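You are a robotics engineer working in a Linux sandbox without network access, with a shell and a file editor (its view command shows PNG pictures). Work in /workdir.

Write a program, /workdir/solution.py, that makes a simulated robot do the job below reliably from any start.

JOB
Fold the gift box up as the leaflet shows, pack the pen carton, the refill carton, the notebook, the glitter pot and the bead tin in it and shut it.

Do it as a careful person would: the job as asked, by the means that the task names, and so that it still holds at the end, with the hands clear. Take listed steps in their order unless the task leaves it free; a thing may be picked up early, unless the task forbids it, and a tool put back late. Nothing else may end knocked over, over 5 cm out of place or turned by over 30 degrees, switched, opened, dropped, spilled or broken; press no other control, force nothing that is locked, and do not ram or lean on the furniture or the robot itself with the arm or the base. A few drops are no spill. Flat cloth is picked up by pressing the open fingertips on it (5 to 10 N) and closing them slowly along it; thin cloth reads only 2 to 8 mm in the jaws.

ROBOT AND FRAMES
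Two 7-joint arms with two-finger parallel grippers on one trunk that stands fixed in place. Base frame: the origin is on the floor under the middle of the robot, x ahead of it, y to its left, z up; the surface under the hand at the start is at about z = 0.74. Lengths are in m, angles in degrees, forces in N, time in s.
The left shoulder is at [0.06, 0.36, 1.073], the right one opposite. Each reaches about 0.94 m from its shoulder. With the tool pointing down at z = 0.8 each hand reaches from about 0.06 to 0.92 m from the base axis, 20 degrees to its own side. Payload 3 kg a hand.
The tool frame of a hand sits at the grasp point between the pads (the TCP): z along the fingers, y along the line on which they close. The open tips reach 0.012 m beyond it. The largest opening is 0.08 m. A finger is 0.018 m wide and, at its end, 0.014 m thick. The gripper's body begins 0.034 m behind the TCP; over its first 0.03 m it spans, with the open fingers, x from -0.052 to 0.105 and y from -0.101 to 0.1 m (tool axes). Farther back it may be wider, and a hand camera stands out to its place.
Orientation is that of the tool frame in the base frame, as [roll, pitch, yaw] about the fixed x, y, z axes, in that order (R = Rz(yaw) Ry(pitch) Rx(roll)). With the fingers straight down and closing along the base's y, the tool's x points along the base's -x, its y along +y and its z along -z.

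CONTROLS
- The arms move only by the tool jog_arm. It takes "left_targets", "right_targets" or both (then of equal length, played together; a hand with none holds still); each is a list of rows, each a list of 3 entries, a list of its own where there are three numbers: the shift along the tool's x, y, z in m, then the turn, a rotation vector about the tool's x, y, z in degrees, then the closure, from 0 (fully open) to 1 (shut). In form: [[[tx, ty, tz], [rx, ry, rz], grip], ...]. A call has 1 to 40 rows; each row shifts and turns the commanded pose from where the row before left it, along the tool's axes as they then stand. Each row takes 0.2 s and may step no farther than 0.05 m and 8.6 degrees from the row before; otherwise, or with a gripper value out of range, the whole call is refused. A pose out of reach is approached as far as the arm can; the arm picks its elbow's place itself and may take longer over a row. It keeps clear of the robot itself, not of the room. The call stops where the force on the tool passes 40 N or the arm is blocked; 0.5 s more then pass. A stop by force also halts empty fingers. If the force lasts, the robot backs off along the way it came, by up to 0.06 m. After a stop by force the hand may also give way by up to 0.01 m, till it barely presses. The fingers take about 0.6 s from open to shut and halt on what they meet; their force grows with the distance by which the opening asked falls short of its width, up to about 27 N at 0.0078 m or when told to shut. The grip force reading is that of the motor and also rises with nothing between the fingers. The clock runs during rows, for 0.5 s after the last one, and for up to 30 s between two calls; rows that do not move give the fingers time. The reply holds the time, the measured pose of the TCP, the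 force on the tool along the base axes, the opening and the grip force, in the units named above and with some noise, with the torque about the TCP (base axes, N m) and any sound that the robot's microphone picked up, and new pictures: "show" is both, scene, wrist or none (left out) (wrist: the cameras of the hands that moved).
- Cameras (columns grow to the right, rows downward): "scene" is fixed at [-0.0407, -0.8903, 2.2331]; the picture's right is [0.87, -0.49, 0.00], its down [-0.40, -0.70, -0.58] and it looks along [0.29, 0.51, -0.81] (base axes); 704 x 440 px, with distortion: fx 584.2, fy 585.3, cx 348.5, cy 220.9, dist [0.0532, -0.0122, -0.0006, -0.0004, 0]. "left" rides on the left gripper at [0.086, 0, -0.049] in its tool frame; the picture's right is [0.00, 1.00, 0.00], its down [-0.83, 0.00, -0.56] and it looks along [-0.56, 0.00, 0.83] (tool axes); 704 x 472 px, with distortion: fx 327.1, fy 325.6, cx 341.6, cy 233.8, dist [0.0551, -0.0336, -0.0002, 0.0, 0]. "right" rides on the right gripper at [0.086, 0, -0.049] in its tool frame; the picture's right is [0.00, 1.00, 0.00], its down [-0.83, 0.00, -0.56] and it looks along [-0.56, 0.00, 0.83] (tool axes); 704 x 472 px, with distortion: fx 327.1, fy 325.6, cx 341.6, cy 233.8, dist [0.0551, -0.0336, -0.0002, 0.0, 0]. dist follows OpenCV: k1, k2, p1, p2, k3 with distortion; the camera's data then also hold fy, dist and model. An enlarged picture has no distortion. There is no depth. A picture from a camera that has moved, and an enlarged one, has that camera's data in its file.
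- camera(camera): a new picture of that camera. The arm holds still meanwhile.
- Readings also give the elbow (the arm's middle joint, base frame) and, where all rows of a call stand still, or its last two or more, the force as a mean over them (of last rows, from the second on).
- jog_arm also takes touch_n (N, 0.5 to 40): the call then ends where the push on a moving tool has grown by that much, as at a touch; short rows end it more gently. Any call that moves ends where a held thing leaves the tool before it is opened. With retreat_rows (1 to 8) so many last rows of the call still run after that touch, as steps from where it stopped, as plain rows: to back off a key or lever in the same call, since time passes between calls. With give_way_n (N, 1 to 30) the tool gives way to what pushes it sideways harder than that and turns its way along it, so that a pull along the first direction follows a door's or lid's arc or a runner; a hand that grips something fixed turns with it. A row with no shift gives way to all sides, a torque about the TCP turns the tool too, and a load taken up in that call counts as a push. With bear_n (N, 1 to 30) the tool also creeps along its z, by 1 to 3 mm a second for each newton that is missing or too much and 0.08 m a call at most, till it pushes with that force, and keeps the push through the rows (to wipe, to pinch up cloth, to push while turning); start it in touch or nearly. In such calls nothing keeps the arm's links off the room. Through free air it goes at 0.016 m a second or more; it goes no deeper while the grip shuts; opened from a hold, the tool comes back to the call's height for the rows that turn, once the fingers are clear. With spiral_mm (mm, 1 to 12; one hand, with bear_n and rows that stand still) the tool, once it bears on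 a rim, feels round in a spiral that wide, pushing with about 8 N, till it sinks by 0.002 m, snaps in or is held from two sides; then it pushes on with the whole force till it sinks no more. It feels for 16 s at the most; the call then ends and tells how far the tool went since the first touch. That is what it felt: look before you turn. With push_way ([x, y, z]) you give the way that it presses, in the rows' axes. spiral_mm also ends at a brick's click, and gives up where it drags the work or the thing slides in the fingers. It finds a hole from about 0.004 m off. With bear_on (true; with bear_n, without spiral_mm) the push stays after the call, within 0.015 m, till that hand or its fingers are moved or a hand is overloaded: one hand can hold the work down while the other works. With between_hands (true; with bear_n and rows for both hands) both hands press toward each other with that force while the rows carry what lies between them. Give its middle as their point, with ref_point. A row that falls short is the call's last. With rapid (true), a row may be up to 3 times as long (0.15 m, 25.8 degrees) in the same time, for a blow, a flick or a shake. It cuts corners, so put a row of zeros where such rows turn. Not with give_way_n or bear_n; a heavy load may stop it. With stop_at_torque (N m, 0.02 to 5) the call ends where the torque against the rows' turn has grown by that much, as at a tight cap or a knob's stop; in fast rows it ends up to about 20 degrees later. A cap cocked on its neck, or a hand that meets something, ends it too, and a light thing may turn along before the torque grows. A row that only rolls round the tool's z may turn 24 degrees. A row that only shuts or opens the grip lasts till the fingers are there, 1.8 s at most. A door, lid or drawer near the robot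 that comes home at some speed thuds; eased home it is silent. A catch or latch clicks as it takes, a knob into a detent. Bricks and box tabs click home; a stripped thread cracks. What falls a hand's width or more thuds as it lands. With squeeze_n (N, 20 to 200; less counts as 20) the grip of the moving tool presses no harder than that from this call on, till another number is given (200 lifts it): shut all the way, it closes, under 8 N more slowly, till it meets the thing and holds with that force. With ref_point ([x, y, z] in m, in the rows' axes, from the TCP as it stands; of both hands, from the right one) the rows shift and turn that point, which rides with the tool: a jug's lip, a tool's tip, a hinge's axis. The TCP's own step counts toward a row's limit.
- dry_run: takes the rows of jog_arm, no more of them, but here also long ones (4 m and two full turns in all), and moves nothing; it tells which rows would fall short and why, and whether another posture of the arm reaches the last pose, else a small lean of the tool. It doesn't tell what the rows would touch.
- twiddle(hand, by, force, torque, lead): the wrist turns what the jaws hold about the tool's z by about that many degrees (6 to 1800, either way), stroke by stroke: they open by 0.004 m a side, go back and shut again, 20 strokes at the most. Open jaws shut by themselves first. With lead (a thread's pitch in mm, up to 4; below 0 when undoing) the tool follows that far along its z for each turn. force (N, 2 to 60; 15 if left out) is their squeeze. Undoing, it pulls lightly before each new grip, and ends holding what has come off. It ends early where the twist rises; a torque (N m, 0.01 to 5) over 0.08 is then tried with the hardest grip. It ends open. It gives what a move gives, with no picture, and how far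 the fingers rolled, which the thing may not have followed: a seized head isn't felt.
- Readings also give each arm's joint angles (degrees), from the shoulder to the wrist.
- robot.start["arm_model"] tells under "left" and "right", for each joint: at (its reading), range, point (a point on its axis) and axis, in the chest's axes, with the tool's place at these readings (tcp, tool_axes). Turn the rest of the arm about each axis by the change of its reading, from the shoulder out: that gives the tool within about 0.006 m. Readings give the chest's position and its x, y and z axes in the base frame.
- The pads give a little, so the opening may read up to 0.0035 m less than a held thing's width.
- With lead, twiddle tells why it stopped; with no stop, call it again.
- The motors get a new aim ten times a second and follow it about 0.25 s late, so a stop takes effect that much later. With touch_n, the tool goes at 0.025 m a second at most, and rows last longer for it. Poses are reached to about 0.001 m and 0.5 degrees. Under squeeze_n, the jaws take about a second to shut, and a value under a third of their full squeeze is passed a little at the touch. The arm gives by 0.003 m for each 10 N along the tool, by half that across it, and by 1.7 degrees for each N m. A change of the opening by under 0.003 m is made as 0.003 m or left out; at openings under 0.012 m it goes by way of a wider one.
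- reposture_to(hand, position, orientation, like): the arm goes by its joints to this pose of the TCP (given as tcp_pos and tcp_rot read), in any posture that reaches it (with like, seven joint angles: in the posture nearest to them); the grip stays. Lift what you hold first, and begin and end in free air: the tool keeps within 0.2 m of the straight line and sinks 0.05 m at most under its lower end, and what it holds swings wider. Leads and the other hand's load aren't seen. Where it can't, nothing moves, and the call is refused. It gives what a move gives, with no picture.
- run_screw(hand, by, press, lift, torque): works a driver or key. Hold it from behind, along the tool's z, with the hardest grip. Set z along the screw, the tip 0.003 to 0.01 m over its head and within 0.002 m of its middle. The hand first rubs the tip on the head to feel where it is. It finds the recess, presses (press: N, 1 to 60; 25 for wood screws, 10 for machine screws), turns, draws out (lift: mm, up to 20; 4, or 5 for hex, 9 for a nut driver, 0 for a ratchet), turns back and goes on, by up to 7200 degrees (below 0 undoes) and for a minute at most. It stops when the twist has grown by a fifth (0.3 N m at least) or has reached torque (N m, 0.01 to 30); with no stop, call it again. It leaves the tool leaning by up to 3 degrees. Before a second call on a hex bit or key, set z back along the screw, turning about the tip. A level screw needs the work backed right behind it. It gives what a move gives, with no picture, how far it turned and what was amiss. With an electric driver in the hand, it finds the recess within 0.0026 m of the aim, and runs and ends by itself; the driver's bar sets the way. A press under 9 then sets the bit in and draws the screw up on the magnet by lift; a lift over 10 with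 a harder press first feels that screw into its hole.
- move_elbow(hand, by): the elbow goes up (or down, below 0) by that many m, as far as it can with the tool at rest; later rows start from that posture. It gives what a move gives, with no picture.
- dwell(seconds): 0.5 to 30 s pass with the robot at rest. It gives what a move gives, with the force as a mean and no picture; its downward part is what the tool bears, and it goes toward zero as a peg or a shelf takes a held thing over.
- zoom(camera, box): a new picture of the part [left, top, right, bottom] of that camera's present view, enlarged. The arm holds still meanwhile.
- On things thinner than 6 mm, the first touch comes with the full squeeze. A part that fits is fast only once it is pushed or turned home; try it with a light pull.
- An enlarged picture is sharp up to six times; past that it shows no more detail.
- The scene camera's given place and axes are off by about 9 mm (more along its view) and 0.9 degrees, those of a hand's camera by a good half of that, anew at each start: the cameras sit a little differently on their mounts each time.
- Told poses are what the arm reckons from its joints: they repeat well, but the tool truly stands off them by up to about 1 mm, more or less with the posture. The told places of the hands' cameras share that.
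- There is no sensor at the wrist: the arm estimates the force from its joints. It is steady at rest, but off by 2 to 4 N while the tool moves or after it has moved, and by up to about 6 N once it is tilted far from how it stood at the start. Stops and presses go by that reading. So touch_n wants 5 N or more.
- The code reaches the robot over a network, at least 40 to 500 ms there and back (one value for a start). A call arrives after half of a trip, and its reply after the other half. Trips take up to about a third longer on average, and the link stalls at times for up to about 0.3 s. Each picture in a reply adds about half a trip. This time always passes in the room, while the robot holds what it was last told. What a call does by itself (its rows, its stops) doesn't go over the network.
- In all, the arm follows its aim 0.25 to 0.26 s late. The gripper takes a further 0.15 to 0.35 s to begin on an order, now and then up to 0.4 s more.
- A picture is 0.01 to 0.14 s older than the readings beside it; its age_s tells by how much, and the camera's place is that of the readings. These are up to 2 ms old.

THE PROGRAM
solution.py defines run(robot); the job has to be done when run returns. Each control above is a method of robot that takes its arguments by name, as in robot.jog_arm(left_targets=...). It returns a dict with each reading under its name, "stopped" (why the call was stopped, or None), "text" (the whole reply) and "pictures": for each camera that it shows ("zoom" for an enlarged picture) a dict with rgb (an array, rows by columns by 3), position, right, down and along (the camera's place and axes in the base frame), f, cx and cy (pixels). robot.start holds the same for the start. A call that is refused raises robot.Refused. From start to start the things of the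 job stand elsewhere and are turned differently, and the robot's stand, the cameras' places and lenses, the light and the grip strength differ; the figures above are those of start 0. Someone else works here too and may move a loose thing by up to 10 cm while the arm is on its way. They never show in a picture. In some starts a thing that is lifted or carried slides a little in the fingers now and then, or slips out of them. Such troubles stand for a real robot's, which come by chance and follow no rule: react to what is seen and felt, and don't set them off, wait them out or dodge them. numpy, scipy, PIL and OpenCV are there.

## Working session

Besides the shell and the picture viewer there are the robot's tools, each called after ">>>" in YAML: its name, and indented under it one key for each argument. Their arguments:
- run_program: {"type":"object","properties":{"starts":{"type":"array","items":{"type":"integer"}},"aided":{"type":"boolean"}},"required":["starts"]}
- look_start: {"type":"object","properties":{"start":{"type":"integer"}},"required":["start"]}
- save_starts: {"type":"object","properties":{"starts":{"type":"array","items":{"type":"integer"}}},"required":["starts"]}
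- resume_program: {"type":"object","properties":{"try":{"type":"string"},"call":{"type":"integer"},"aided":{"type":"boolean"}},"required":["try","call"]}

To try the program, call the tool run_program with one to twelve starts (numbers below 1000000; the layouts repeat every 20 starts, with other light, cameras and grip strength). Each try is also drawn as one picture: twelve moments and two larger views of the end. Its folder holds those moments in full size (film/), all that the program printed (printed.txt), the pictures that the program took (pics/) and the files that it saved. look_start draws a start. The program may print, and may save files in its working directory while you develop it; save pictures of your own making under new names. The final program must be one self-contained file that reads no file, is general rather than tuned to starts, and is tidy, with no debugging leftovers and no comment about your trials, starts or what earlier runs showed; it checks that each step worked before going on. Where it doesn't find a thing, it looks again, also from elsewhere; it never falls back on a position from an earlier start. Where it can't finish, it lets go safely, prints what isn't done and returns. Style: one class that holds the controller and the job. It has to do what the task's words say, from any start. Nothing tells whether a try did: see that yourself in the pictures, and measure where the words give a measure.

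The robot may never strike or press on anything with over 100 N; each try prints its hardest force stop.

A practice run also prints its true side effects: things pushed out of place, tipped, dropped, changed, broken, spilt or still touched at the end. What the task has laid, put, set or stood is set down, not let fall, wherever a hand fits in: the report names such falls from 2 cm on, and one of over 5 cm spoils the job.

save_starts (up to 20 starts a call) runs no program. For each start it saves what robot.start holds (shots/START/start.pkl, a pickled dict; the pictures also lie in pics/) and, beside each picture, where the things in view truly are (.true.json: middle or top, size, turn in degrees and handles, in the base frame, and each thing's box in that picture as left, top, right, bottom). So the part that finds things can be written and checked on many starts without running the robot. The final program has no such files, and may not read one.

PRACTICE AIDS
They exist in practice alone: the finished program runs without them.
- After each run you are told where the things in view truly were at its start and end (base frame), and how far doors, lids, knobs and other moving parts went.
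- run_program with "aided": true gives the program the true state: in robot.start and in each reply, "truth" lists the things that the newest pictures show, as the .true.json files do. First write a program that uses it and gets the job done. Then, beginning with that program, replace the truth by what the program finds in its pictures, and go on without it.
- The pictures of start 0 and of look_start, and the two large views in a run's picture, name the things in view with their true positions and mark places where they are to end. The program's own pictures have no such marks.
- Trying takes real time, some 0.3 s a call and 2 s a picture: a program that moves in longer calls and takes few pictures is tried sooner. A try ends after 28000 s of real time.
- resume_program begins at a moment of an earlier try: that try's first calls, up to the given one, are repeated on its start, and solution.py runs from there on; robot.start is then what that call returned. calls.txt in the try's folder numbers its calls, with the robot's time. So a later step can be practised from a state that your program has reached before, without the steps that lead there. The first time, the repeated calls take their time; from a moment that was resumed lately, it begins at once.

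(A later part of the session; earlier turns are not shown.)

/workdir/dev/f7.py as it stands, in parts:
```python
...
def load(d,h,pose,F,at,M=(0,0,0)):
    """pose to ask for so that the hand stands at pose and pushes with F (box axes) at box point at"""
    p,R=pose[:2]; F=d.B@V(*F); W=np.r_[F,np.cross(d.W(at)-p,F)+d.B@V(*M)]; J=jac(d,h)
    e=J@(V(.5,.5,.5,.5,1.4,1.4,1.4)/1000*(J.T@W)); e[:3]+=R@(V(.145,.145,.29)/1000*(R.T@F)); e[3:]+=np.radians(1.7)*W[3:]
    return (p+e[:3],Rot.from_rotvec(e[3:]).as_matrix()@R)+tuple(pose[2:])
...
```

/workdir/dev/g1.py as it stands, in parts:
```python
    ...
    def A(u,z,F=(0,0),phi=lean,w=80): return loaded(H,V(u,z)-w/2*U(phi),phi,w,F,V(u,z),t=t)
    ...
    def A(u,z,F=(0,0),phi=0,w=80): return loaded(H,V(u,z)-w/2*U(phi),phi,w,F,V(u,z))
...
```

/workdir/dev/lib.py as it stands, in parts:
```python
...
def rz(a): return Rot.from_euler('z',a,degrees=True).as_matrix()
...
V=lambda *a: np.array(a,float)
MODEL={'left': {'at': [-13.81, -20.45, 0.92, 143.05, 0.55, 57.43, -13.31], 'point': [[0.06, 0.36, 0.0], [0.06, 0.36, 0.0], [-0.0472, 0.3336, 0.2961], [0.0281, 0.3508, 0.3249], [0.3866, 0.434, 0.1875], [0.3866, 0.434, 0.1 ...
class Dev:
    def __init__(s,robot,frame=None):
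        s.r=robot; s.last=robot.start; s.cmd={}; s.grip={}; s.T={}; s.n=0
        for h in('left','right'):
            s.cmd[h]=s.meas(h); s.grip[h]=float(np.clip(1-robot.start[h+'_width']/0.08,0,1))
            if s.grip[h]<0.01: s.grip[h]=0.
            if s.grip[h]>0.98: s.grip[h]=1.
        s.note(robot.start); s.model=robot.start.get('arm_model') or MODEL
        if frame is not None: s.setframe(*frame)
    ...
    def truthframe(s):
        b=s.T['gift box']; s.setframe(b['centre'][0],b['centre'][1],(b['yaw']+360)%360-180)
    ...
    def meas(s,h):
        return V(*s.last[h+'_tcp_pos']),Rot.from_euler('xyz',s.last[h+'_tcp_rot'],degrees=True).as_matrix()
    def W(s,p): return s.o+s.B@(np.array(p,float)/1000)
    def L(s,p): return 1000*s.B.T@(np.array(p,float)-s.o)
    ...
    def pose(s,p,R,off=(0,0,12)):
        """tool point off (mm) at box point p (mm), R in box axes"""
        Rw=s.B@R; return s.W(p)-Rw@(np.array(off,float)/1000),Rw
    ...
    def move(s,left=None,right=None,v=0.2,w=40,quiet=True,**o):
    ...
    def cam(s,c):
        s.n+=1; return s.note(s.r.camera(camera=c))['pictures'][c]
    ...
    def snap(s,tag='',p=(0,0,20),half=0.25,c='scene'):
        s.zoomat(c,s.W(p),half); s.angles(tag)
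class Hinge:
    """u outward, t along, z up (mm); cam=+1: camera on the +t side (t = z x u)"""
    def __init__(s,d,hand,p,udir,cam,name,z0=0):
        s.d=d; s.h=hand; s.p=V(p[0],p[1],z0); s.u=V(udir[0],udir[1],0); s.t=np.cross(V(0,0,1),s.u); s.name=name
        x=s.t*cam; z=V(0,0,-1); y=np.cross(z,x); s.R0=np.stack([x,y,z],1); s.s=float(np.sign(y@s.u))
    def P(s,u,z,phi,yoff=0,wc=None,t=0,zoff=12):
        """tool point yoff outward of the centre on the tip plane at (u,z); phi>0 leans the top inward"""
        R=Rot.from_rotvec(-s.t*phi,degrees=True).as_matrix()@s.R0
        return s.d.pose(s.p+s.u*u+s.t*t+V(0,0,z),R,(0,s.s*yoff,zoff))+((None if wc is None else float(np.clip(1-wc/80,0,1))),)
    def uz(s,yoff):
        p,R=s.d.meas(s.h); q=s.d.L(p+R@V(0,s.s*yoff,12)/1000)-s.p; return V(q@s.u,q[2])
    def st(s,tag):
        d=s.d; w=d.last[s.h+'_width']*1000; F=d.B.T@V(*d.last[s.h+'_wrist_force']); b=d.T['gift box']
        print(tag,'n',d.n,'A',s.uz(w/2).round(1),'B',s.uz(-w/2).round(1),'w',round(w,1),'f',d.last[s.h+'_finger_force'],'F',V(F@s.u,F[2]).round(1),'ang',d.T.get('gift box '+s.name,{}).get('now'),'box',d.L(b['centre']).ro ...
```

```bash
cd /workdir; cat > dev/kin.py <<'EOF'
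def fk(m,q):
    P=np.array(m['point']); A=np.array(m['axis']); A/=np.linalg.norm(A,axis=1)[:,None]; t=np.array(m['tcp']); T=np.array(m['tool'])
    for i in range(7):
        R=Rot.from_rotvec(A[i]*np.radians(q[i]-m['at'][i])).as_matrix()
        P[i+1:]=(P[i+1:]-P[i])@R.T+P[i]; A[i+1:]=A[i+1:]@R.T; t=R@(t-P[i])+P[i]; T=R@T
    return t+V(0,0,1.073),T,np.vstack([np.cross(A,t-P).T,A.T]),P+V(0,0,1.073)
def ik(m,p,R,q3=0,q7=None):
    lo,hi=np.array(m['range']).T; best=None
    for s7 in ((-150,-50,50,150) if q7 is None else (q7,)):
        q=np.array(m['at'],float); q[2]=q3; q[6]=np.clip(s7,lo[6],hi[6]); q[1]=30; q[3]=90; q[5]=60
        for k in range(60):
            t,T,J,P=fk(m,q); e=np.r_[p-t,Rot.from_matrix(R@T.T).as_rotvec()*0.3]; J[3:]*=0.3; J[:,2]=0
            if np.linalg.norm(e)<2e-4: break
            dq=np.degrees(J.T@np.linalg.solve(J@J.T+1e-3*np.eye(6),e)); q=np.clip(q+dq*min(1,20/abs(dq).max()),lo+2,hi-2)
        c=(round(np.linalg.norm(e),3),-min(q[6]-lo[6],hi[6]-q[6]))
        if best is None or c<best[0]: best=(c,q)
    return best[1],best[0][0]
EOF
cat > tmp/lay.py <<'EOF'
exec(open('dev/lib.py').read()); exec(open('dev/kin.py').read())
st=pickle.load(open('shots/0/start.pkl','rb')); M=st['arm_model']
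print({k:(v if k!='point' and k!='axis' else '') for k,v in M['left'].items()}); print(M['right']['range'])
for s in range(20):
    T={x['name']:x for c in('scene','left','right') for x in json.load(open(f'shots/{s}/pics/000_{c}.true.json'))['things']}
    b=T['gift box']; o=V(*b['centre'][:2]); yaw=(b['yaw']+360)%360-180; B=rz(yaw)[:2,:2]
    def corners(t): 
        R=rz(t['yaw'])[:2,:2]; return np.array([V(*t['centre'][:2])+R@V(a*t['size'][0]/2,c*t['size'][1]/2) for a in(-1,1) for c in(-1,1)])
    out=f"{s:2d} box {o.round(2)} yaw {yaw:4.0f} dL {np.linalg.norm(o-V(.06,.36)):.2f}"
    if 'order board' in T:
        C=(corners(T['order board'])-o)@B*1000; out+=f" board nearest {C[np.argsort(C[:,1])[:2]].round().astype(int).tolist()}"
    if 'gift box leaflet' in T:
        C=(corners(T['gift box leaflet'])-o)@B*1000; out+=f" leaf {C[np.argsort(C[:,0])[:2]].round().astype(int).tolist()}"
    print(out)
EOF
python tmp/lay.py
```

```text
{'at': [-13.81, -20.45, 0.92, 143.05, 0.55, 57.43, -13.31], 'range': [[-164.0, 164.0], [-99.0, 99.0], [-164.0, 164.0], [6.0, 174.0], [-164.0, 164.0], [-33.0, 179.0], [-209.0, 119.0]], 'point': '', 'axis': '', 'slides': [False, False, False, False, False, False, False], 'tcp': [0.4722, 0.4537, -0.0195], 'tool_axes': [[-1.0, 0.0011, -0.0001], [0.0011, 1.0, -0.0025], [0.0001, -0.0025, -1.0]]}
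[[-164.0, 164.0], [-99.0, 99.0], [-164.0, 164.0], [6.0, 174.0], [-164.0, 164.0], [-33.0, 179.0], [-209.0, 119.0]]
 0 box [ 0.58 -0.11] yaw  -32 dL 0.70 board nearest [[-348, 169], [-159, 189]] leaf [[61, 338], [233, 426]]
 1 box [ 0.48 -0.15] yaw    0 dL 0.66 board nearest [[-173, 261], [105, 295]] leaf [[128, -264], [150, 156]]
 2 box [ 0.55 -0.03] yaw  -14 dL 0.63 board nearest [[-145, 170], [-277, 306]]
 3 box [ 0.53 -0.17] yaw   -6 dL 0.71 board nearest [[-77, 269], [191, 351]] leaf [[200, 233], [229, -186]]
 4 box [ 0.48 -0.22] yaw   20 dL 0.71 board nearest [[-2, 235], [274, 279]] leaf [[177, -83], [339, -189]]
 5 box [ 0.57 -0.15] yaw  -14 dL 0.72 board nearest [[-130, 283], [-283, 395]]
 6 box [ 0.49 -0.17] yaw   16 dL 0.69 board nearest [[144, 236], [333, 256]]
 7 box [ 0.59 -0.21] yaw   -8 dL 0.78 board nearest [[-123, 294], [-285, 395]]
 8 box [ 0.53 -0.11] yaw  -16 dL 0.66 board nearest [[-128, 244], [-317, 263]] leaf [[163, 337], [192, -82]]
 9 box [ 0.52 -0.04] yaw   21 dL 0.61 board nearest [[174, 225], [-84, 334]]
10 box [ 0.58 -0.2 ] yaw   -2 dL 0.76 board nearest [[-66, 288], [119, 331]] leaf [[222, 218], [237, -202]]
11 box [ 0.56 -0.07] yaw   11 dL 0.66
12 box [ 0.65 -0.12] yaw  -22 dL 0.76
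13 box [ 0.58 -0.04] yaw  -32 dL 0.66
14 box [ 0.67 -0.15] yaw   -9 dL 0.79 board nearest [[-142, 281], [135, 325]]
15 box [ 0.41 -0.13] yaw   12 dL 0.60 board nearest [[329, 187], [50, 201]] leaf [[141, -344], [192, 72]]
16 box [ 0.46 -0.15] yaw   -7 dL 0.65 board nearest [[-99, 272], [177, 316]]
17 box [ 0.55 -0.16] yaw   17 dL 0.72 board nearest [[67, 275], [-88, 384]] leaf [[193, -183], [266, 231]]
18 box [ 0.6  -0.16] yaw  -17 dL 0.75
19 box [ 0.36 -0.16] yaw    6 dL 0.60 board nearest [[78, 226], [357, 235]] leaf [[230, 50], [230, -370]]
```

```bash
cd /workdir; cat > dev/h1.py <<'EOF'
Z=V(0,0,1); SH={'left':V(.06,.36,0),'right':V(.06,-.36,0)}; SG={'left':1,'right':-1}; OTHER={'left':'right','right':'left'}
def U(a): return V(np.cos(np.radians(a)),np.sin(np.radians(a)))
def N(a): return U(a+90)
def edge(L,th): return V(0,1.45)+L*U(th)-1.45*N(th)
def ang(d,name): return d.T['gift box '+name]['now']
def turn(v): return Rot.from_rotvec(v,degrees=True).as_matrix()
def tool(cam,top=(0,0)):
    """camera toward cam; top of the hand leaning by |top| degrees toward top"""
    x=V(cam[0],cam[1],0)/np.hypot(*cam); return turn(V(-top[1],top[0],0))@np.stack([x,np.cross(-Z,x),-Z],1)
def jac(d,h):
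    m=d.model[h]; q=d.last[h+'_joint angles']; P=np.array(m['point']); A=np.array(m['axis']); t=np.array(m['tcp'])
    for i in range(7):
        R=Rot.from_rotvec(A[i]*np.radians(q[i]-m['at'][i])).as_matrix()
        P[i+1:]=(P[i+1:]-P[i])@R.T+P[i]; A[i+1:]=A[i+1:]@R.T; t=R@(t-P[i])+P[i]
    return np.vstack([np.cross(A,t-P).T,A.T])
def load(d,h,pose,F,at):
    p,R=pose[:2]; F=d.B@V(*F); W=np.r_[F,np.cross(d.W(at)-p,F)]; J=jac(d,h)
    e=J@(V(.5,.5,.5,.5,1.4,1.4,1.4)/1000*(J.T@W)); e[:3]+=R@(V(.145,.145,.29)/1000*(R.T@F)); e[3:]+=np.radians(1.7)*W[3:]
    return (p+e[:3],Rot.from_rotvec(e[3:]).as_matrix()@R)+tuple(pose[2:])
def place(d,h,at,R,off=(0,0,12),w=None,F=None):
    P=d.pose(at,R,off)+(None if w is None else float(np.clip(1-w/80,0,1)),)
    return P if F is None else load(d,h,P,F,at)
def split(h,p,R):
    a=np.cross(Z,-R[:,2]); s=np.linalg.norm(a); tilt=a/max(s,1e-9)*np.degrees(np.arctan2(s,-R[2,2])); x=turn(-tilt)@R[:,0]
    az=np.degrees(np.arctan2(*(p-SH[h])[1::-1])); q7=(SG[h]*(np.degrees(np.arctan2(x[1],x[0]))-az-180)+225)%360-225
    return tilt,az+180+SG[h]*q7
def travel(d,h,P,z=0.90,v=0.25):
    """up, across and down to P, turning the wrist the way that its range allows"""
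    p0,R0=d.cmd[h]; p1,R1=P[:2]; t0,y0=split(h,p0,R0); t1,y1=split(h,p1,R1); way=[]
    a=V(p0[0],p0[1],max(p0[2],z)); b=V(p1[0],p1[1],max(p1[2],z))
    if a[2]>p0[2]+1e-4: way.append((a,R0))
    n=int(max(np.linalg.norm(b-a)/0.045,np.hypot(y1-y0,np.linalg.norm(t1-t0))/8))+1
    for k in np.arange(1,n+1)/n: way.append((a+(b-a)*k,turn(t0+(t1-t0)*k)@tool(U(y0+(y1-y0)*k)),P[2]))
    return d.move(**{h:way+[P]},v=v,w=42)
def park(d,h):
    travel(d,h,(V(0.40,0.36,0.98) if h=='left' else V(0.40,-0.50,0.98),tool(U(180)),None))
def force(d,h,F0=0): return d.B.T@V(*d.last[h+'_wrist_force'])-F0
def hold(d,h,p,cam,top=(0,0),w=80,F=31):
    R=tool(cam,top); low=R.T@-Z; off=V(9*np.sign(round(low[0],3)),(w/2+14)*np.sign(round(low[1],3)),12)
    P=lambda z,F=None:place(d,h,V(p[0],p[1],z),R,off,w,F)
    travel(d,h,P(12)); F0=force(d,h)
    d.move(**{h:[P(3.2),P(3.2,(0,0,-F*0.8))]},v=0.02); f=force(d,h,F0)[2]
    d.move(**{h:[P(3.2,(0,0,-(F*1.8-f)))]},v=0.02); print(' hold %.0f'%f,force(d,h,F0).round(),end='')
    d.held=(h,P)
def unhold(d,z=150):
    h,P=d.held; d.move(**{h:[P(6)]},v=0.03); d.move(**{h:[P(z)]})
class Pad:
    def __init__(s,d,h,p,u,cam):
        s.d,s.h=d,h; s.p=V(p[0],p[1],0); s.u=V(u[0],u[1],0); s.cam=cam; s.s=np.sign(tool(cam)[:,1]@s.u)
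    def __call__(s,uz,F=None,w=80,lean=0,y=None):
        at=s.p+s.u*uz[0]+Z*uz[1]
        return place(s.d,s.h,at,tool(s.cam,s.u[:2]*lean),(0,s.s*(w/2 if y is None else y),12),w,None if F is None else s.u*F[0]+Z*F[1])
    def uz(s,y):
        p,R=s.d.meas(s.h); q=s.d.L(p+R@V(0,s.s*y,12)/1000)-s.p; return V(q@s.u,q[2])
    def f(s,F0): F=force(s.d,s.h,F0); return V(F@s.u,F[2]).round(1)
def lift(d,A,L,push=14,th1=34,name=None):
    h=A.h; mv=lambda way,**o:d.move(**{h:way},**o); w=72; k=dict(w=w,lean=2.6)
    travel(d,h,A((L+3,8),**k)); F0=force(d,h)
    mv([A((L+3,0.6),**k),A((L+3,0.4),(0,-6),**k)],v=0.015); z0=A.uz(w/2)[1]; dz=z0+0.1
    mv([A((L+3,dz),**k),A((L,dz),**k),A((L,dz),(-push*.7,0),**k)],v=0.01); u,z=A.uz(w/2); f=A.f(F0)[0]
    L2=u+0.04*f
    mv([A((L2,dz),(-push,0),**k)],v=0.01); print(' z0 %.1f z %.1f u %.1f f %.1f'%(z0,z,u-L,f),A.f(F0),end='')
    way=[A(edge(L2,th)+dz*N(th),-push*U(th)+min(th/6,3)*N(th),**k) for th in np.arange(2,th1+1,2)]
    mv(way,v=0.03,show='scene'); print(' top',ang(d,name),A.f(F0),end='')
    th=0.6*(th1-14); mv([A(edge(L2,t)+dz*N(t),-push*(t-th)/(th1-th)*U(t),**k) for t in np.linspace(th1,th,5)[1:]]+[A(edge(L2+4,th),**k),A((L2+4,40),**k)],v=0.05,show='scene')
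    b=d.T['gift box']; print(' rest',ang(d,name),d.L(b['centre']).round()[:2],np.round(d.last[h+'_joint angles']))
def sweep(d,A,L,th0,th1,name=None):
    h=A.h; mv=lambda way,**o:d.move(**{h:way},**o); E=edge(L,th0); z0=max(4.,E[1]-9); gap=E[1]-z0
    travel(d,h,A((E[0]+4,z0))); F0=force(d,h); way=[]
    M=lambda th:min(0.005*(th-th0),0.07+0.0017*th)*1000
    for th in np.arange(th0,88,5):
        E=edge(L,th); T=M(th)/L; H=T/(U(th)[1]+0.35*U(th)[0]); way.append(A((E[0],min(E[1]-gap,L-10)),(-H,0.35*H*(th<65))))
    for th in np.linspace(92,th1,int((th1-92)/6)+2): way.append(A(edge(L-10,th),M(th)/(L-10)*N(th)))
    mv(way,v=0.05,show='scene'); print(' top',ang(d,name),A.f(F0),end='')
    r=0.6*(th1-14); E=edge(L,min(r,88))
    mv([A(edge(L-10,th)) for th in np.arange(th1-10,90,-10)]+[A((E[0]+5,L-10)),A((E[0]+5,80))],v=0.1,show='scene')
    b=d.T['gift box']; print(' rest',ang(d,name),d.L(b['centre']).round()[:2],round((b['yaw']-d.yaw+360)%360-180))
def frame(d): d.cam('scene'); d.truthframe()
def side(d,sx,Y0=40,push=14):
    name='left side' if sx>0 else 'right side'; h='right' if sx>0 else 'left'; o=OTHER[h]; print(name,end='')
    for k in range(3):
        frame(d)
        if ang(d,name)>6: break
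        hold(d,o,(-62*sx,Y0),(-sx,0),(0,18*SG[o]),0)
        lift(d,Pad(d,h,(91.5*sx,Y0),(sx,0),(0,SG[h])),47.5,push,name=name); d.move(**{h:[(d.cmd[h][0]+0.1*Z,d.cmd[h][1])]}); unhold(d)
        park(d,'left'); park(d,'right')
    frame(d); hold(d,'left',(-15*sx,64),(0,1))
    sweep(d,Pad(d,'right',(91.5*sx,-64),(sx,0),(0,-1)),47.5,ang(d,name),135,name); park(d,'right'); unhold(d); park(d,'left')
EOF
cat dev/h1.py - <<'EOF' | sh dev/mk.sh
def run(robot):
    d=Dev(robot); park(d,'right')
    for sx in(-1,1): side(d,sx)
    d.snap('end')
EOF
```

```text
(no output)
```

>>> run_program:
  starts: [8,10]
  aided: true

```text
start 8: the program crashed; ended at 16 s after 6 calls; force stops 0; side effects: gift box is still touched; picture: runs/040_start8/film.png
truly, at the start (base frame, m): gift box middle [0.529, -0.111, 0.741], turned 164.0 degrees; pen carton middle [0.477, 0.421, 0.768], turned -24.0 degrees; gift box inside top [0.529, -0.113, 0.743], turned 164.0 degrees; refill carton middle [0.446, 0.372, 0.766], turned -22.0 degrees; notebook middle [0.376, 0.3, 0.766], turned -18.0 degrees; glitter pot middle [0.472, 0.288, 0.767], turned -22.0 degrees; bead tin middle [0.443, 0.219, 0.767], turned -22.0 degrees; order board middle [0.437, 0.324, 0.749], turned -22.0 degrees; gift box front wall middle [0.563, 0.005, 0.741], turned to -0.0 degrees (shut 90.0, open 0.0); gift box wall top middle [0.571, 0.031, 0.741], turned to -0.0 degrees (shut 90.0, open 0.0); gift box inner wall middle [0.579, 0.057, 0.741], turned to 0.0 degrees (shut 90.0, open 0.0); gift box left front ear middle [0.675, -0.026, 0.741], turned to -0.0 degrees (shut 90.0, open 0.0); gift box right front ear middle [0.453, 0.039, 0.741], turned to -0.0 degrees (shut 90.0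, open 0.0); gift box leaflet middle [0.829, -0.057, 0.873], turned -102.0 degrees; gift box left side middle [0.64, -0.144, 0.741], turned to 0.0 degrees (shut 90.0, open 0.0); gift box right side middle [0.418, -0.078, 0.741], turned to 0.0 degrees (shut 90.0, open 0.0)
truly, at the end (base frame, m): gift box middle [0.529, -0.111, 0.741], turned 164.0 degrees; pen carton middle [0.477, 0.421, 0.768], turned -24.0 degrees; gift box inside top [0.529, -0.113, 0.743], turned 164.0 degrees; refill carton middle [0.446, 0.372, 0.766], turned -22.0 degrees; notebook middle [0.376, 0.3, 0.766], turned -18.0 degrees; glitter pot middle [0.472, 0.288, 0.767], turned -22.0 degrees; bead tin middle [0.443, 0.219, 0.767], turned -22.0 degrees; gift box left side middle [0.64, -0.144, 0.741], turned to 0.0 degrees (shut 90.0, open 0.0); gift box left front ear middle [0.674, -0.026, 0.742], turned to 0.0 degrees (shut 90.0, open 0.0); gift box front wall middle [0.563, 0.005, 0.741], turned to 0.0 degrees (shut 90.0, open 0.0); gift box wall top middle [0.571, 0.031, 0.742], turned to -0.0 degrees (shut 90.0, open 0.0); gift box inner wall middle [0.578, 0.057, 0.742], turned to -0.0 degrees (shut 90.0, open 0.0); gift box right front ear middle [0.453, 0.039, 0.742], turned to 0.0 degrees (shut 90.0, open 0.0); gift box left back ear middle [0.606, -0.259, 0.741], turned to 0.0 degrees (shut 90.0, open 0.0); gift box back wall middle [0.495, -0.227, 0.741], turned to 0.0 degrees (shut 90.0, open 0.0); gift box right side middle [0.418, -0.079, 0.741], turned to 0.0 degrees (shut 90.0, open 0.0)
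truly, parts that move: gift box front wall turns from 90 (shut) to 0 (open) degrees: -0 at the start, -0 to -0 on the way, 0 at the end; gift box wall top turns from 90 (shut) to 0 (open) degrees: -0 at the start, -0 to -0 on the way, -0 at the end; gift box inner wall turns from 90 (shut) to 0 (open) degrees: 0 at the start, 0 to 0 on the way, -0 at the end; gift box left front ear turns from 90 (shut) to 0 (open) degrees: -0 at the start, -0 to -0 on the way, 0 at the end; gift box right front ear turns from 90 (shut) to 0 (open) degrees: -0 at the start, -0 to -0 on the way, 0 at the end; gift box left side turns from 90 (shut) to 0 (open) degrees: 0 at the start, 0 to 0 on the way, 0 at the end; gift box right side turns from 90 (shut) to 0 (open) degrees: 0 at the start, 0 to 0 on the way, 0 at the end; gift box lid flap turns from 90 (shut) to 0 (open) degrees: 0 at the start, 0 to 0 on the way, 0 at the end
right side hold 20 [ 2.  4. 31.]Traceback (most recent call last):
  File "<frozen runpy>", line 203, in _run_module_as_main
  File "<frozen runpy>", line 88, in _run_code
  File "solution.py", line 196, in run
    for sx in(-1,1): side(d,sx)
                     ~~~~^^^^^^
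  File "solution.py", line 190, in side
    lift(d,Pad(d,h,(91.5*sx,Y0),(sx,0),(0,SG[h])),47.5,push,name=name); d.move(**{h:[(d.cmd[h][0]+0.1*Z,d.cmd[h][1])]}); unhold(d)
    ~~~~^^^^^^^^^^^^^^^^^^^^^^^^^^^^^^^^^^^^^^^^^^^^^^^^^^^^^^^^^^^^^^
  File "solution.py", line 163, in lift
    travel(d,h,A((L+3,8),**k)); F0=force(d,h)
    ~~~~~~^^^^^^^^^^^^^^^^^^^^
  File "solution.py", line 139, in travel
    return d.move(**{h:way+[P]},v=v,w=42)
           ~~~~~~^^^^^^^^^^^^^^^^^^^^^^^^
  File "solution.py", line 69, in move
    if e>0.02: raise RuntimeError(f'call {s.n} {h} off by {e:.3f} q {s.last[h+"_joint angles"]}')
               ^^^^^^^^^^^^^^^^^^^^^^^^^^^^^^^^^^^^^^^^^^^^^^^^^^^^^^^^^^^^^^^^^^^^^^^^^^^^^^^^^^
RuntimeError: call 6 left off by 0.174 q [22.7, 4.8, 18.8, 138.7, -4.0, 34.9, -43.0]

start 10: the program crashed; ended at 18 s after 6 calls; force stops 0; side effects: gift box is still touched; picture: runs/040_start10/film.png
truly, at the start (base frame, m): gift box middle [0.576, -0.201, 0.741], turned 178.0 degrees; pen carton middle [0.607, 0.142, 0.768], turned -171.0 degrees; gift box inside top [0.576, -0.203, 0.743], turned 178.0 degrees; refill carton middle [0.606, 0.2, 0.766], turned -168.0 degrees; notebook middle [0.625, 0.298, 0.766], turned -165.0 degrees; glitter pot middle [0.539, 0.256, 0.767], turned -169.0 degrees; bead tin middle [0.524, 0.329, 0.767], turned -169.0 degrees; gift box left side middle [0.692, -0.205, 0.741], turned to 0.0 degrees (shut 90.0, open 0.0); gift box left front ear middle [0.696, -0.083, 0.741], turned to -0.0 degrees (shut 90.0, open 0.0); gift box front wall middle [0.581, -0.08, 0.741], turned to -0.0 degrees (shut 90.0, open 0.0); gift box wall top middle [0.582, -0.053, 0.741], turned to -0.0 degrees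 (shut 90.0, open 0.0); gift box inner wall middle [0.582, -0.026, 0.741], turned to 0.0 degrees (shut 90.0, open 0.0); gift box leaflet middle [0.902, -0.201, 0.873], turned -90.0 degrees; gift box left back ear middle [0.688, -0.325, 0.741], turned to 0.0 degrees (shut 90.0, open 0.0); gift box back wall middle [0.572, -0.322, 0.741], turned to -0.0 degrees (shut 90.0, open 0.0); order board middle [0.587, 0.245, 0.749], turned -169.0 degrees
truly, at the end (base frame, m): gift box middle [0.576, -0.201, 0.741], turned 178.0 degrees; pen carton middle [0.607, 0.142, 0.768], turned -171.0 degrees; gift box inside top [0.576, -0.203, 0.743], turned 178.0 degrees; refill carton middle [0.606, 0.2, 0.766], turned -168.0 degrees; notebook middle [0.625, 0.298, 0.766], turned -165.0 degrees; glitter pot middle [0.539, 0.256, 0.767], turned -169.0 degrees; bead tin middle [0.524, 0.329, 0.767], turned -169.0 degrees; gift box left side middle [0.692, -0.205, 0.741], turned to 0.0 degrees (shut 90.0, open 0.0); gift box left front ear middle [0.696, -0.083, 0.742], turned to 0.0 degrees (shut 90.0, open 0.0); gift box front wall middle [0.58, -0.081, 0.741], turned to 0.0 degrees (shut 90.0, open 0.0); gift box wall top middle [0.581, -0.053, 0.742], turned to -0.0 degrees (shut 90.0, open 0.0); gift box inner wall middle [0.582, -0.026, 0.742], turned to -0.0 degrees (shut 90.0, open 0.0); gift box left back ear middle [0.688, -0.325, 0.741], turned to 0.0 degrees (shut 90.0, open 0.0); gift box back wall middle [0.572, -0.322, 0.741], turned to 0.0 degrees (shut 90.0, open 0.0); gift box right side middle [0.461, -0.197, 0.741], turned to 0.0 degrees (shut 90.0, open 0.0); gift box right front ear middle [0.465, -0.075, 0.742], turned to 0.0 degrees (shut 90.0, open 0.0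)
truly, parts that move: gift box left side turns from 90 (shut) to 0 (open) degrees: 0 at the start, 0 to 0 on the way, 0 at the end; gift box left front ear turns from 90 (shut) to 0 (open) degrees: -0 at the start, -0 to -0 on the way, 0 at the end; gift box front wall turns from 90 (shut) to 0 (open) degrees: -0 at the start, -0 to -0 on the way, 0 at the end; gift box wall top turns from 90 (shut) to 0 (open) degrees: -0 at the start, -0 to -0 on the way, -0 at the end; gift box inner wall turns from 90 (shut) to 0 (open) degrees: 0 at the start, 0 to 0 on the way, -0 at the end; gift box left back ear turns from 90 (shut) to 0 (open) degrees: 0 at the start, 0 to 0 on the way, 0 at the end; gift box back wall turns from 90 (shut) to 0 (open) degrees: -0 at the start, -0 to -0 on the way, 0 at the end; gift box right lid wing turns from 90 (shut) to 0 (open) degrees: 0 at the start, 0 to 0 on the way, 0 at the end
right side hold 18 [ 4.  2. 30.]Traceback (most recent call last):
  File "<frozen runpy>", line 203, in _run_module_as_main
  File "<frozen runpy>", line 88, in _run_code
  File "solution.py", line 196, in run
    for sx in(-1,1): side(d,sx)
                     ~~~~^^^^^^
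  File "solution.py", line 190, in side
    lift(d,Pad(d,h,(91.5*sx,Y0),(sx,0),(0,SG[h])),47.5,push,name=name); d.move(**{h:[(d.cmd[h][0]+0.1*Z,d.cmd[h][1])]}); unhold(d)
    ~~~~^^^^^^^^^^^^^^^^^^^^^^^^^^^^^^^^^^^^^^^^^^^^^^^^^^^^^^^^^^^^^^
  File "solution.py", line 163, in lift
    travel(d,h,A((L+3,8),**k)); F0=force(d,h)
    ~~~~~~^^^^^^^^^^^^^^^^^^^^
  File "solution.py", line 139, in travel
    return d.move(**{h:way+[P]},v=v,w=42)
           ~~~~~~^^^^^^^^^^^^^^^^^^^^^^^^
  File "solution.py", line 69, in move
    if e>0.02: raise RuntimeError(f'call {s.n} {h} off by {e:.3f} q {s.last[h+"_joint angles"]}')
               ^^^^^^^^^^^^^^^^^^^^^^^^^^^^^^^^^^^^^^^^^^^^^^^^^^^^^^^^^^^^^^^^^^^^^^^^^^^^^^^^^^
RuntimeError: call 6 left off by 0.209 q [24.3, 17.9, 19.4, 117.7, -10.2, 44.0, -21.1]
```

```bash
cd /workdir; python - <<'EOF'
s=open('dev/lib.py').read()
s=s.replace("""raise RuntimeError(f'call {s.n} {h} off by {e:.3f} q {s.last[h+"_joint angles"]}')""","""print(r['text'].split('time_s')[0][:500],f'call {s.n} {h} off by {e:.3f} q {s.last[h+"_joint angles"]}'); raise Quit""")
s=s.replace("class Dev:","class Quit(Exception): pass\nclass Dev:")
s=s[:s.index('class Hinge')]
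s+='''def run(robot):
    try: main(robot)
    except Quit: pass
'''
open('dev/lib.py','w').write(s)
EOF
cat dev/h1.py - <<'EOF' | sh dev/mk.sh
def main(robot):
    d=Dev(robot); park(d,'right')
    for sx in(-1,1): side(d,sx)
    d.snap('end')
EOF
```

```text
(no output)
```

>>> run_program:
  starts: [8]
  aided: true

```text
start 8: the program ran to its end; ended at 16 s after 6 calls; force stops 0; side effects: gift box is still touched; picture: runs/041_start8/film.png
truly, at the start (base frame, m): gift box middle [0.529, -0.111, 0.741], turned 164.0 degrees; pen carton middle [0.477, 0.421, 0.768], turned -24.0 degrees; gift box inside top [0.529, -0.113, 0.743], turned 164.0 degrees; refill carton middle [0.446, 0.372, 0.766], turned -22.0 degrees; notebook middle [0.376, 0.3, 0.766], turned -18.0 degrees; glitter pot middle [0.472, 0.288, 0.767], turned -22.0 degrees; bead tin middle [0.443, 0.219, 0.767], turned -22.0 degrees; order board middle [0.437, 0.324, 0.749], turned -22.0 degrees; gift box front wall middle [0.563, 0.005, 0.741], turned to -0.0 degrees (shut 90.0, open 0.0); gift box wall top middle [0.571, 0.031, 0.741], turned to -0.0 degrees (shut 90.0, open 0.0); gift box inner wall middle [0.579, 0.057, 0.741], turned to 0.0 degrees (shut 90.0, open 0.0); gift box left front ear middle [0.675, -0.026, 0.741], turned to -0.0 degrees (shut 90.0, open 0.0); gift box right front ear middle [0.453, 0.039, 0.741], turned to -0.0 degrees (shut 90.0, open 0.0); gift box leaflet middle [0.829, -0.057, 0.873], turned -102.0 degrees; gift box left side middle [0.64, -0.144, 0.741], turned to 0.0 degrees (shut 90.0, open 0.0); gift box right side middle [0.418, -0.078, 0.741], turned to 0.0 degrees (shut 90.0, open 0.0)
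truly, at the end (base frame, m): gift box middle [0.529, -0.111, 0.741], turned 164.0 degrees; pen carton middle [0.477, 0.421, 0.768], turned -24.0 degrees; gift box inside top [0.529, -0.113, 0.743], turned 164.0 degrees; refill carton middle [0.446, 0.372, 0.766], turned -22.0 degrees; notebook middle [0.376, 0.3, 0.766], turned -18.0 degrees; glitter pot middle [0.472, 0.288, 0.767], turned -22.0 degrees; bead tin middle [0.443, 0.219, 0.767], turned -22.0 degrees; gift box left side middle [0.64, -0.144, 0.741], turned to 0.0 degrees (shut 90.0, open 0.0); gift box left front ear middle [0.675, -0.026, 0.741], turned to 0.0 degrees (shut 90.0, open 0.0); gift box front wall middle [0.563, 0.005, 0.741], turned to 0.0 degrees (shut 90.0, open 0.0); gift box wall top middle [0.571, 0.031, 0.742], turned to -0.0 degrees (shut 90.0, open 0.0); gift box inner wall middle [0.579, 0.057, 0.742], turned to -0.0 degrees (shut 90.0, open 0.0); gift box right front ear middle [0.453, 0.039, 0.742], turned to 0.0 degrees (shut 90.0, open 0.0); gift box left back ear middle [0.606, -0.259, 0.741], turned to 0.0 degrees (shut 90.0, open 0.0); gift box back wall middle [0.495, -0.227, 0.741], turned to 0.0 degrees (shut 90.0, open 0.0); gift box right side middle [0.418, -0.078, 0.741], turned to 0.0 degrees (shut 90.0, open 0.0)
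truly, parts that move: gift box front wall turns from 90 (shut) to 0 (open) degrees: -0 at the start, -0 to -0 on the way, 0 at the end; gift box wall top turns from 90 (shut) to 0 (open) degrees: -0 at the start, -0 to -0 on the way, -0 at the end; gift box inner wall turns from 90 (shut) to 0 (open) degrees: 0 at the start, 0 to 0 on the way, -0 at the end; gift box left front ear turns from 90 (shut) to 0 (open) degrees: -0 at the start, -0 to -0 on the way, 0 at the end; gift box right front ear turns from 90 (shut) to 0 (open) degrees: -0 at the start, -0 to -0 on the way, 0 at the end; gift box left side turns from 90 (shut) to 0 (open) degrees: 0 at the start, 0 to 0 on the way, 0 at the end; gift box right side turns from 90 (shut) to 0 (open) degrees: 0 at the start, 0 to 0 on the way, 0 at the end; gift box lid flap turns from 90 (shut) to 0 (open) degrees: 0 at the start, 0 to 0 on the way, 0 at the end
right side hold 19 [ 1.  4. 30.] call 6 left off by 0.174 q [22.8, 5.0, 18.8, 138.4, -4.7, 35.3, -42.7]
```

View /workdir/runs/040_start8/film.png

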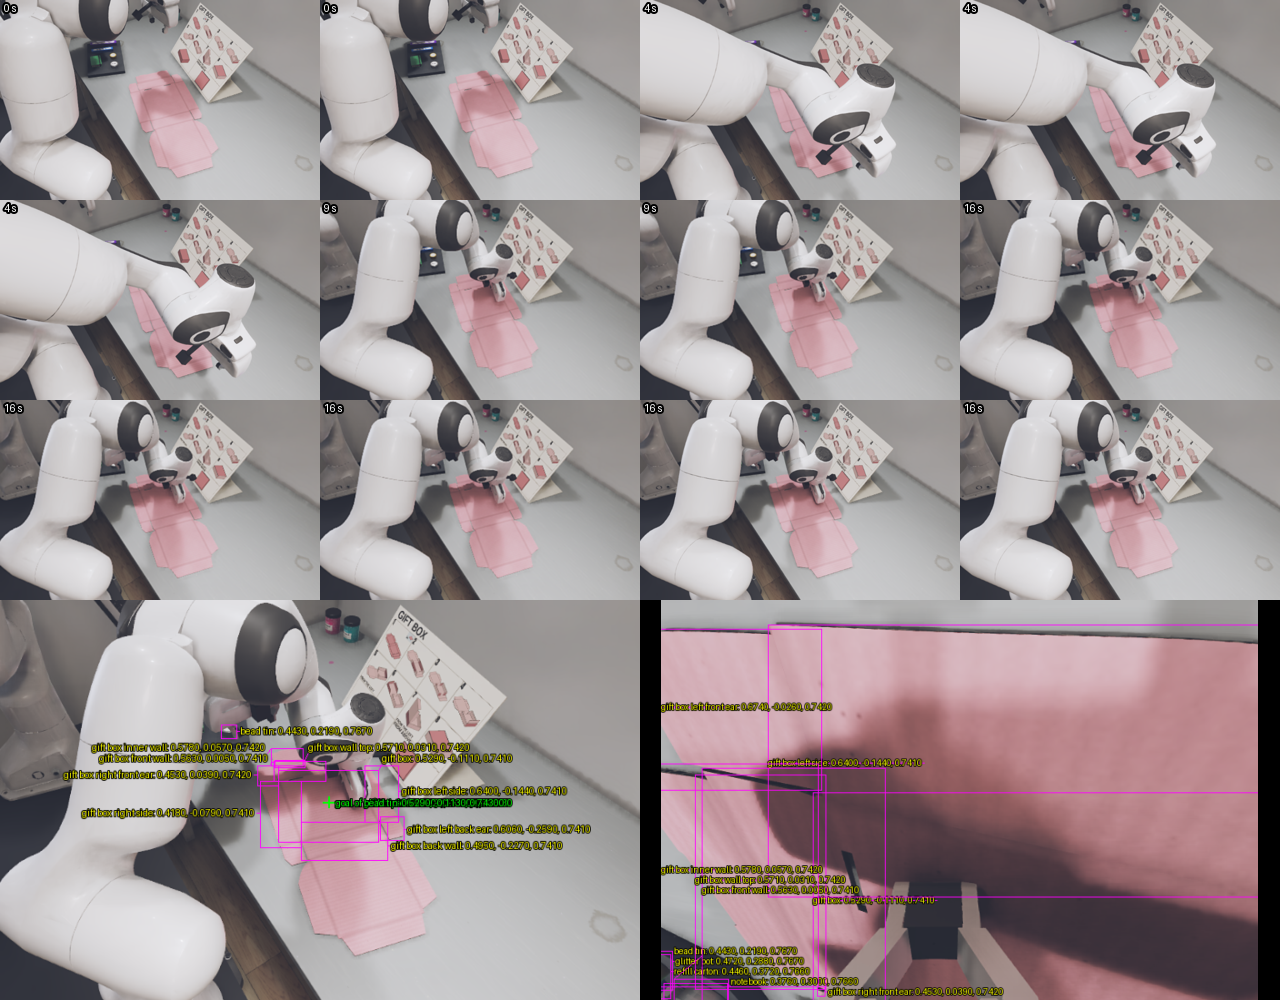

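```bash
cd /workdir; python - <<'EOF'
s=open('dev/lib.py').read()
s=s.replace("""r['text'].split('time_s')[0][:500]""","""[l for l in r['text'].split('\\n') if not l.startswith(('left_','right_','chest','time_s','truth'))]""")
open('dev/lib.py','w').write(s)
EOF
cat dev/h1.py - <<'EOF' | sh dev/mk.sh
def main(robot):
    d=Dev(robot,(0.529,-0.111,-16))
    print(d.last['right_joint angles'],d.last['right_elbow'])
    A=Pad(d,'left',(-91.5,40),(-1,0),(0,1))
    try: travel(d,'left',A((50,8)))
    except Quit: pass
    print(d.last['left_tcp_pos'],A((50,8))[0])
    p,R=d.meas('left'); p2,R2=A((50,8))[:2]
    print(robot.dry_run(left_targets=[[(R.T@(p2-p)).tolist(),Rot.from_matrix(R.T@R2).as_rotvec(degrees=True).tolist(),0]])['text'])
EOF
```

```text
(no output)
```

>>> resume_program:
  try: "041_start8"
  call: 5
  aided: true

```text
start 8: the program ran to its end; ended at 16 s after 2 calls; force stops 0; side effects: gift box is still touched; picture: runs/042_start8/film.png
truly, at the start (base frame, m): gift box middle [0.529, -0.111, 0.741], turned 164.0 degrees; pen carton middle [0.477, 0.421, 0.768], turned -24.0 degrees; gift box inside top [0.529, -0.113, 0.743], turned 164.0 degrees; refill carton middle [0.446, 0.372, 0.766], turned -22.0 degrees; notebook middle [0.376, 0.3, 0.766], turned -18.0 degrees; glitter pot middle [0.472, 0.288, 0.767], turned -22.0 degrees; bead tin middle [0.443, 0.219, 0.767], turned -22.0 degrees; order board middle [0.437, 0.324, 0.749], turned -22.0 degrees; gift box front wall middle [0.563, 0.005, 0.741], turned to -0.0 degrees (shut 90.0, open 0.0); gift box wall top middle [0.571, 0.031, 0.741], turned to -0.0 degrees (shut 90.0, open 0.0); gift box inner wall middle [0.579, 0.057, 0.741], turned to 0.0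 degrees (shut 90.0, open 0.0); gift box left front ear middle [0.675, -0.026, 0.741], turned to -0.0 degrees (shut 90.0, open 0.0); gift box right front ear middle [0.453, 0.039, 0.741], turned to -0.0 degrees (shut 90.0, open 0.0); gift box leaflet middle [0.829, -0.057, 0.873], turned -102.0 degrees; gift box left side middle [0.64, -0.144, 0.741], turned to 0.0 degrees (shut 90.0, open 0.0); gift box right side middle [0.418, -0.078, 0.741], turned to 0.0 degrees (shut 90.0, open 0.0)
truly, at the end (base frame, m): gift box middle [0.529, -0.111, 0.741], turned 164.0 degrees; pen carton middle [0.477, 0.421, 0.768], turned -24.0 degrees; gift box inside top [0.529, -0.113, 0.743], turned 164.0 degrees; refill carton middle [0.446, 0.372, 0.766], turned -22.0 degrees; notebook middle [0.376, 0.3, 0.766], turned -18.0 degrees; glitter pot middle [0.472, 0.288, 0.767], turned -22.0 degrees; bead tin middle [0.443, 0.219, 0.767], turned -22.0 degrees; gift box left side middle [0.64, -0.144, 0.741], turned to 0.0 degrees (shut 90.0, open 0.0); gift box left front ear middle [0.675, -0.026, 0.742], turned to 0.0 degrees (shut 90.0, open 0.0); gift box front wall middle [0.563, 0.005, 0.741], turned to 0.0 degrees (shut 90.0, open 0.0); gift box wall top middle [0.571, 0.031, 0.742], turned to -0.0 degrees (shut 90.0, open 0.0); gift box inner wall middle [0.579, 0.057, 0.742], turned to -0.0 degrees (shut 90.0, open 0.0); gift box right front ear middle [0.453, 0.039, 0.742], turned to 0.0 degrees (shut 90.0, open 0.0); gift box left back ear middle [0.606, -0.259, 0.741], turned to 0.0 degrees (shut 90.0, open 0.0); gift box back wall middle [0.495, -0.227, 0.741], turned to 0.0 degrees (shut 90.0, open 0.0); gift box right side middle [0.418, -0.078, 0.741], turned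 to 0.0 degrees (shut 90.0, open 0.0)
truly, parts that move: gift box front wall turns from 90 (shut) to 0 (open) degrees: -0 at the start, -0 to -0 on the way, 0 at the end; gift box wall top turns from 90 (shut) to 0 (open) degrees: -0 at the start, -0 to -0 on the way, -0 at the end; gift box inner wall turns from 90 (shut) to 0 (open) degrees: 0 at the start, 0 to 0 on the way, -0 at the end; gift box left front ear turns from 90 (shut) to 0 (open) degrees: -0 at the start, -0 to -0 on the way, 0 at the end; gift box right front ear turns from 90 (shut) to 0 (open) degrees: -0 at the start, -0 to -0 on the way, 0 at the end; gift box left side turns from 90 (shut) to 0 (open) degrees: 0 at the start, 0 to 0 on the way, 0 at the end; gift box right side turns from 90 (shut) to 0 (open) degrees: 0 at the start, 0 to 0 on the way, 0 at the end; gift box lid flap turns from 90 (shut) to 0 (open) degrees: 0 at the start, 0 to 0 on the way, 0 at the end
[33.8, 39.7, -5.0, 114.8, 53.1, 19.8, -183.2] [0.284, -0.2191, 1.2638]
['left hand out of reach, approached as far as the arm can: row 12 (row 12: the arm would meet the other arm; short by 0.016 m and 4.0 degrees)', "left joints allow a turn about the tool's z of: [0.0, -90.0]"] call 1 left off by 0.177 q [22.3, 5.9, 18.7, 136.7, -3.4, 37.8, -43.7]
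[0.4372, 0.0311, 0.9195] [ 0.4425 -0.0446  0.76  ]
left hand would fall short: row 1 (row 1: the arm would meet the other arm; short by 0.175 m and 19.0 degrees; no clear posture reaches the last pose from here; it does with the tool turned by [15.0, -26.0, 0.0] degrees about the base axes)
```

```bash
cd /workdir; cat > tmp/k1.py <<'EOF'
exec(open('dev/lib.py').read()); exec(open('dev/kin.py').read())
M=pickle.load(open('shots/0/start.pkl','rb'))['arm_model']
for h in M:
    if h in('left','right'): M[h]['tool']=np.array(M[h]['tool_axes']).T
for h,q in(('right',[33.8, 39.7, -5.0, 114.8, 53.1, 19.8, -183.2]),('left',[22.3, 5.9, 18.7, 136.7, -3.4, 37.8, -43.7])):
    t,T,J,P=fk(M[h],q); print(h,t,'\n',T,'\n',P)
EOF
python tmp/k1.py
```

```text
right [ 0.6017 -0.08    0.7551] 
 [[ 0.9613 -0.2624  0.0843]
 [-0.2756 -0.913   0.3007]
 [-0.0019 -0.3123 -0.95  ]] 
 [[ 0.06   -0.36    1.073 ]
 [ 0.06   -0.36    1.073 ]
 [ 0.2277 -0.2477  1.3161]
 [ 0.2842 -0.2185  1.2636]
 [ 0.5011 -0.1134  0.9534]
 [ 0.5011 -0.1134  0.9534]
 [ 0.5933 -0.11    0.8501]]
left [0.4374 0.0308 0.9191] 
 [[-0.0472  0.9989  0.0018]
 [ 0.9989  0.0472  0.003 ]
 [ 0.0029  0.0019 -1.    ]] 
 [[0.06   0.36   1.073 ]
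 [0.06   0.36   1.073 ]
 [0.09   0.3476 1.3873]
 [0.1519 0.2937 1.3793]
 [0.3733 0.0908 1.1261]
 [0.3733 0.0908 1.1261]
 [0.4372 0.0305 1.0191]]
```

```bash
cd /workdir; python - <<'EOF'
s=open('dev/h1.py').read()
a=s.index('class Pad'); b=s.index('def sweep')
s=s[:a]+'''class Pad:
    def __init__(s,d,h,p,u,cam):
        s.d,s.h=d,h; s.p=V(p[0],p[1],0); s.u=V(u[0],u[1],0); s.cam=cam; s.s=np.sign(tool(cam)[:,1]@s.u); s.c=tool(cam)[:,0]
    def __call__(s,uz,F=None,w=80,lean=0,y=None,x=0,pitch=0,yaw=0):
        """pad corner x (toward the camera) at uz; pitch lowers the camera side, yaw brings the camera side inward"""
        at=s.p+s.u*uz[0]+Z*uz[1]+s.c*x
        R=turn(np.cross(s.u,s.c)*yaw)@turn(np.cross(Z,s.c)*pitch)@tool(s.cam,s.u[:2]*lean)
        return place(s.d,s.h,at,R,(x,s.s*(w/2 if y is None else y),12),w,None if F is None else s.u*F[0]+Z*F[1])
    def uz(s,y,x=0):
        p,R=s.d.meas(s.h); q=s.d.L(p+R@V(x,s.s*y,12)/1000)-s.p; return V(q@s.u,q[2])
    def f(s,F0): F=force(s.d,s.h,F0); return V(F@s.u,F[2]).round(1)
def lift(d,A,L,push=8,th1=36,name=None,dbg=False):
    h=A.h; w=80; k=dict(w=w,lean=2.5,x=-8.5,yaw=-5); F0=0
    def mv(way,tag=None,**o):
        r=d.move(**{h:way},**o,**({'show':'scene'} if tag and dbg else {}))
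        if tag and dbg: print(' |',tag,A.uz(40,-8.5).round(1),A.uz(40,8.5).round(1),A.f(F0),ang(d,name),end='')
    travel(d,h,A((L+3,8),**k)); F0=force(d,h)
    mv([A((L+3,0.6),**k),A((L+3,0.4),(0,-6),**k)],v=0.015); z0=A.uz(w/2,-8.5)[1]; dz=z0+0.1
    mv([A((L+3,dz),**k),A((L,dz),**k),A((L,dz),(-push*.7,0),**k)],v=0.01); u,z=A.uz(w/2,-8.5); f=A.f(F0)[0]
    L2=u+0.04*f; print(' z0 %.1f z %.1f u %.1f f %.1f'%(z0,z,u-L,f),end='')
    mv([A((L2,dz),(-push,0),**k)]+[A(edge(L2,th)+dz*N(th),(-push,th/10),**k) for th in(1.5,3,4.5,6)],'up',v=0.012)
    E=edge(L2,6)+dz*N(6); F=(-push,0.6)
    mv([A(E,F,**k,pitch=p) for p in(3,6,9,12)],'pitch',w=20)
    k.update(pitch=12,yaw=0); way=[A(E,F,**k)]; drop=17*np.sin(np.radians(12))-dz; E=E-V(0,drop+dz); k.update(x=8.5,yaw=5)
    mv(way+[A(E,F,**k)],'yaw',w=20)
    way=[A(edge(L2,th)-V(0,drop),(-push*0.9,min(th/8,2.5)),**k) for th in np.arange(9,th1+1,3)]
    mv(way,'top',v=0.03)
    th=0.6*(th1-14); mv([A(edge(L2,t)-V(0,drop),(-push*(t-th)/(th1-th),0),**k) for t in np.linspace(th1,th,5)[1:]]+[A(edge(L2+5,th),**k),A((L2+5,40),**k)],v=0.05,show='scene')
    b=d.T['gift box']; print(' rest',ang(d,name),d.L(b['centre']).round()[:2],np.round(d.last[h+'_joint angles']))
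'''+s[b:]
a=s.index('def side')
s=s[:a]+'''def side(d,sx,push=8,dbg=False):
    name='left side' if sx>0 else 'right side'; print(name,end='')
    frame(d); hold(d,'left',(-15*sx,64),(0,1))
    for k in range(3):
        A=Pad(d,'right',(91.5*sx,-66),(sx,0),(0,-1))
        if ang(d,name)>6: break
        lift(d,A,47.5,push,name=name,dbg=dbg); d.truthframe()
    else: raise Quit
    sweep(d,A,47.5,ang(d,name),135,name); travel(d,'right',place(d,'right',(0,-160,130),tool((0,-1))),z=0.85); unhold(d,70)
'''
s=s.replace("def travel(d,h,P,z=0.90,v=0.25)","def travel(d,h,P,z=0.835,v=0.25)")
open('dev/h1.py','w').write(s)
EOF
cat dev/h1.py - <<'EOF' | sh dev/mk.sh
def main(robot):
    d=Dev(robot); frame(d); travel(d,'right',place(d,'right',(0,-200,130),tool((0,-1))))
    for sx in(-1,1): side(d,sx,dbg=True)
    d.snap('end')
EOF
```

```text
(no output)
```

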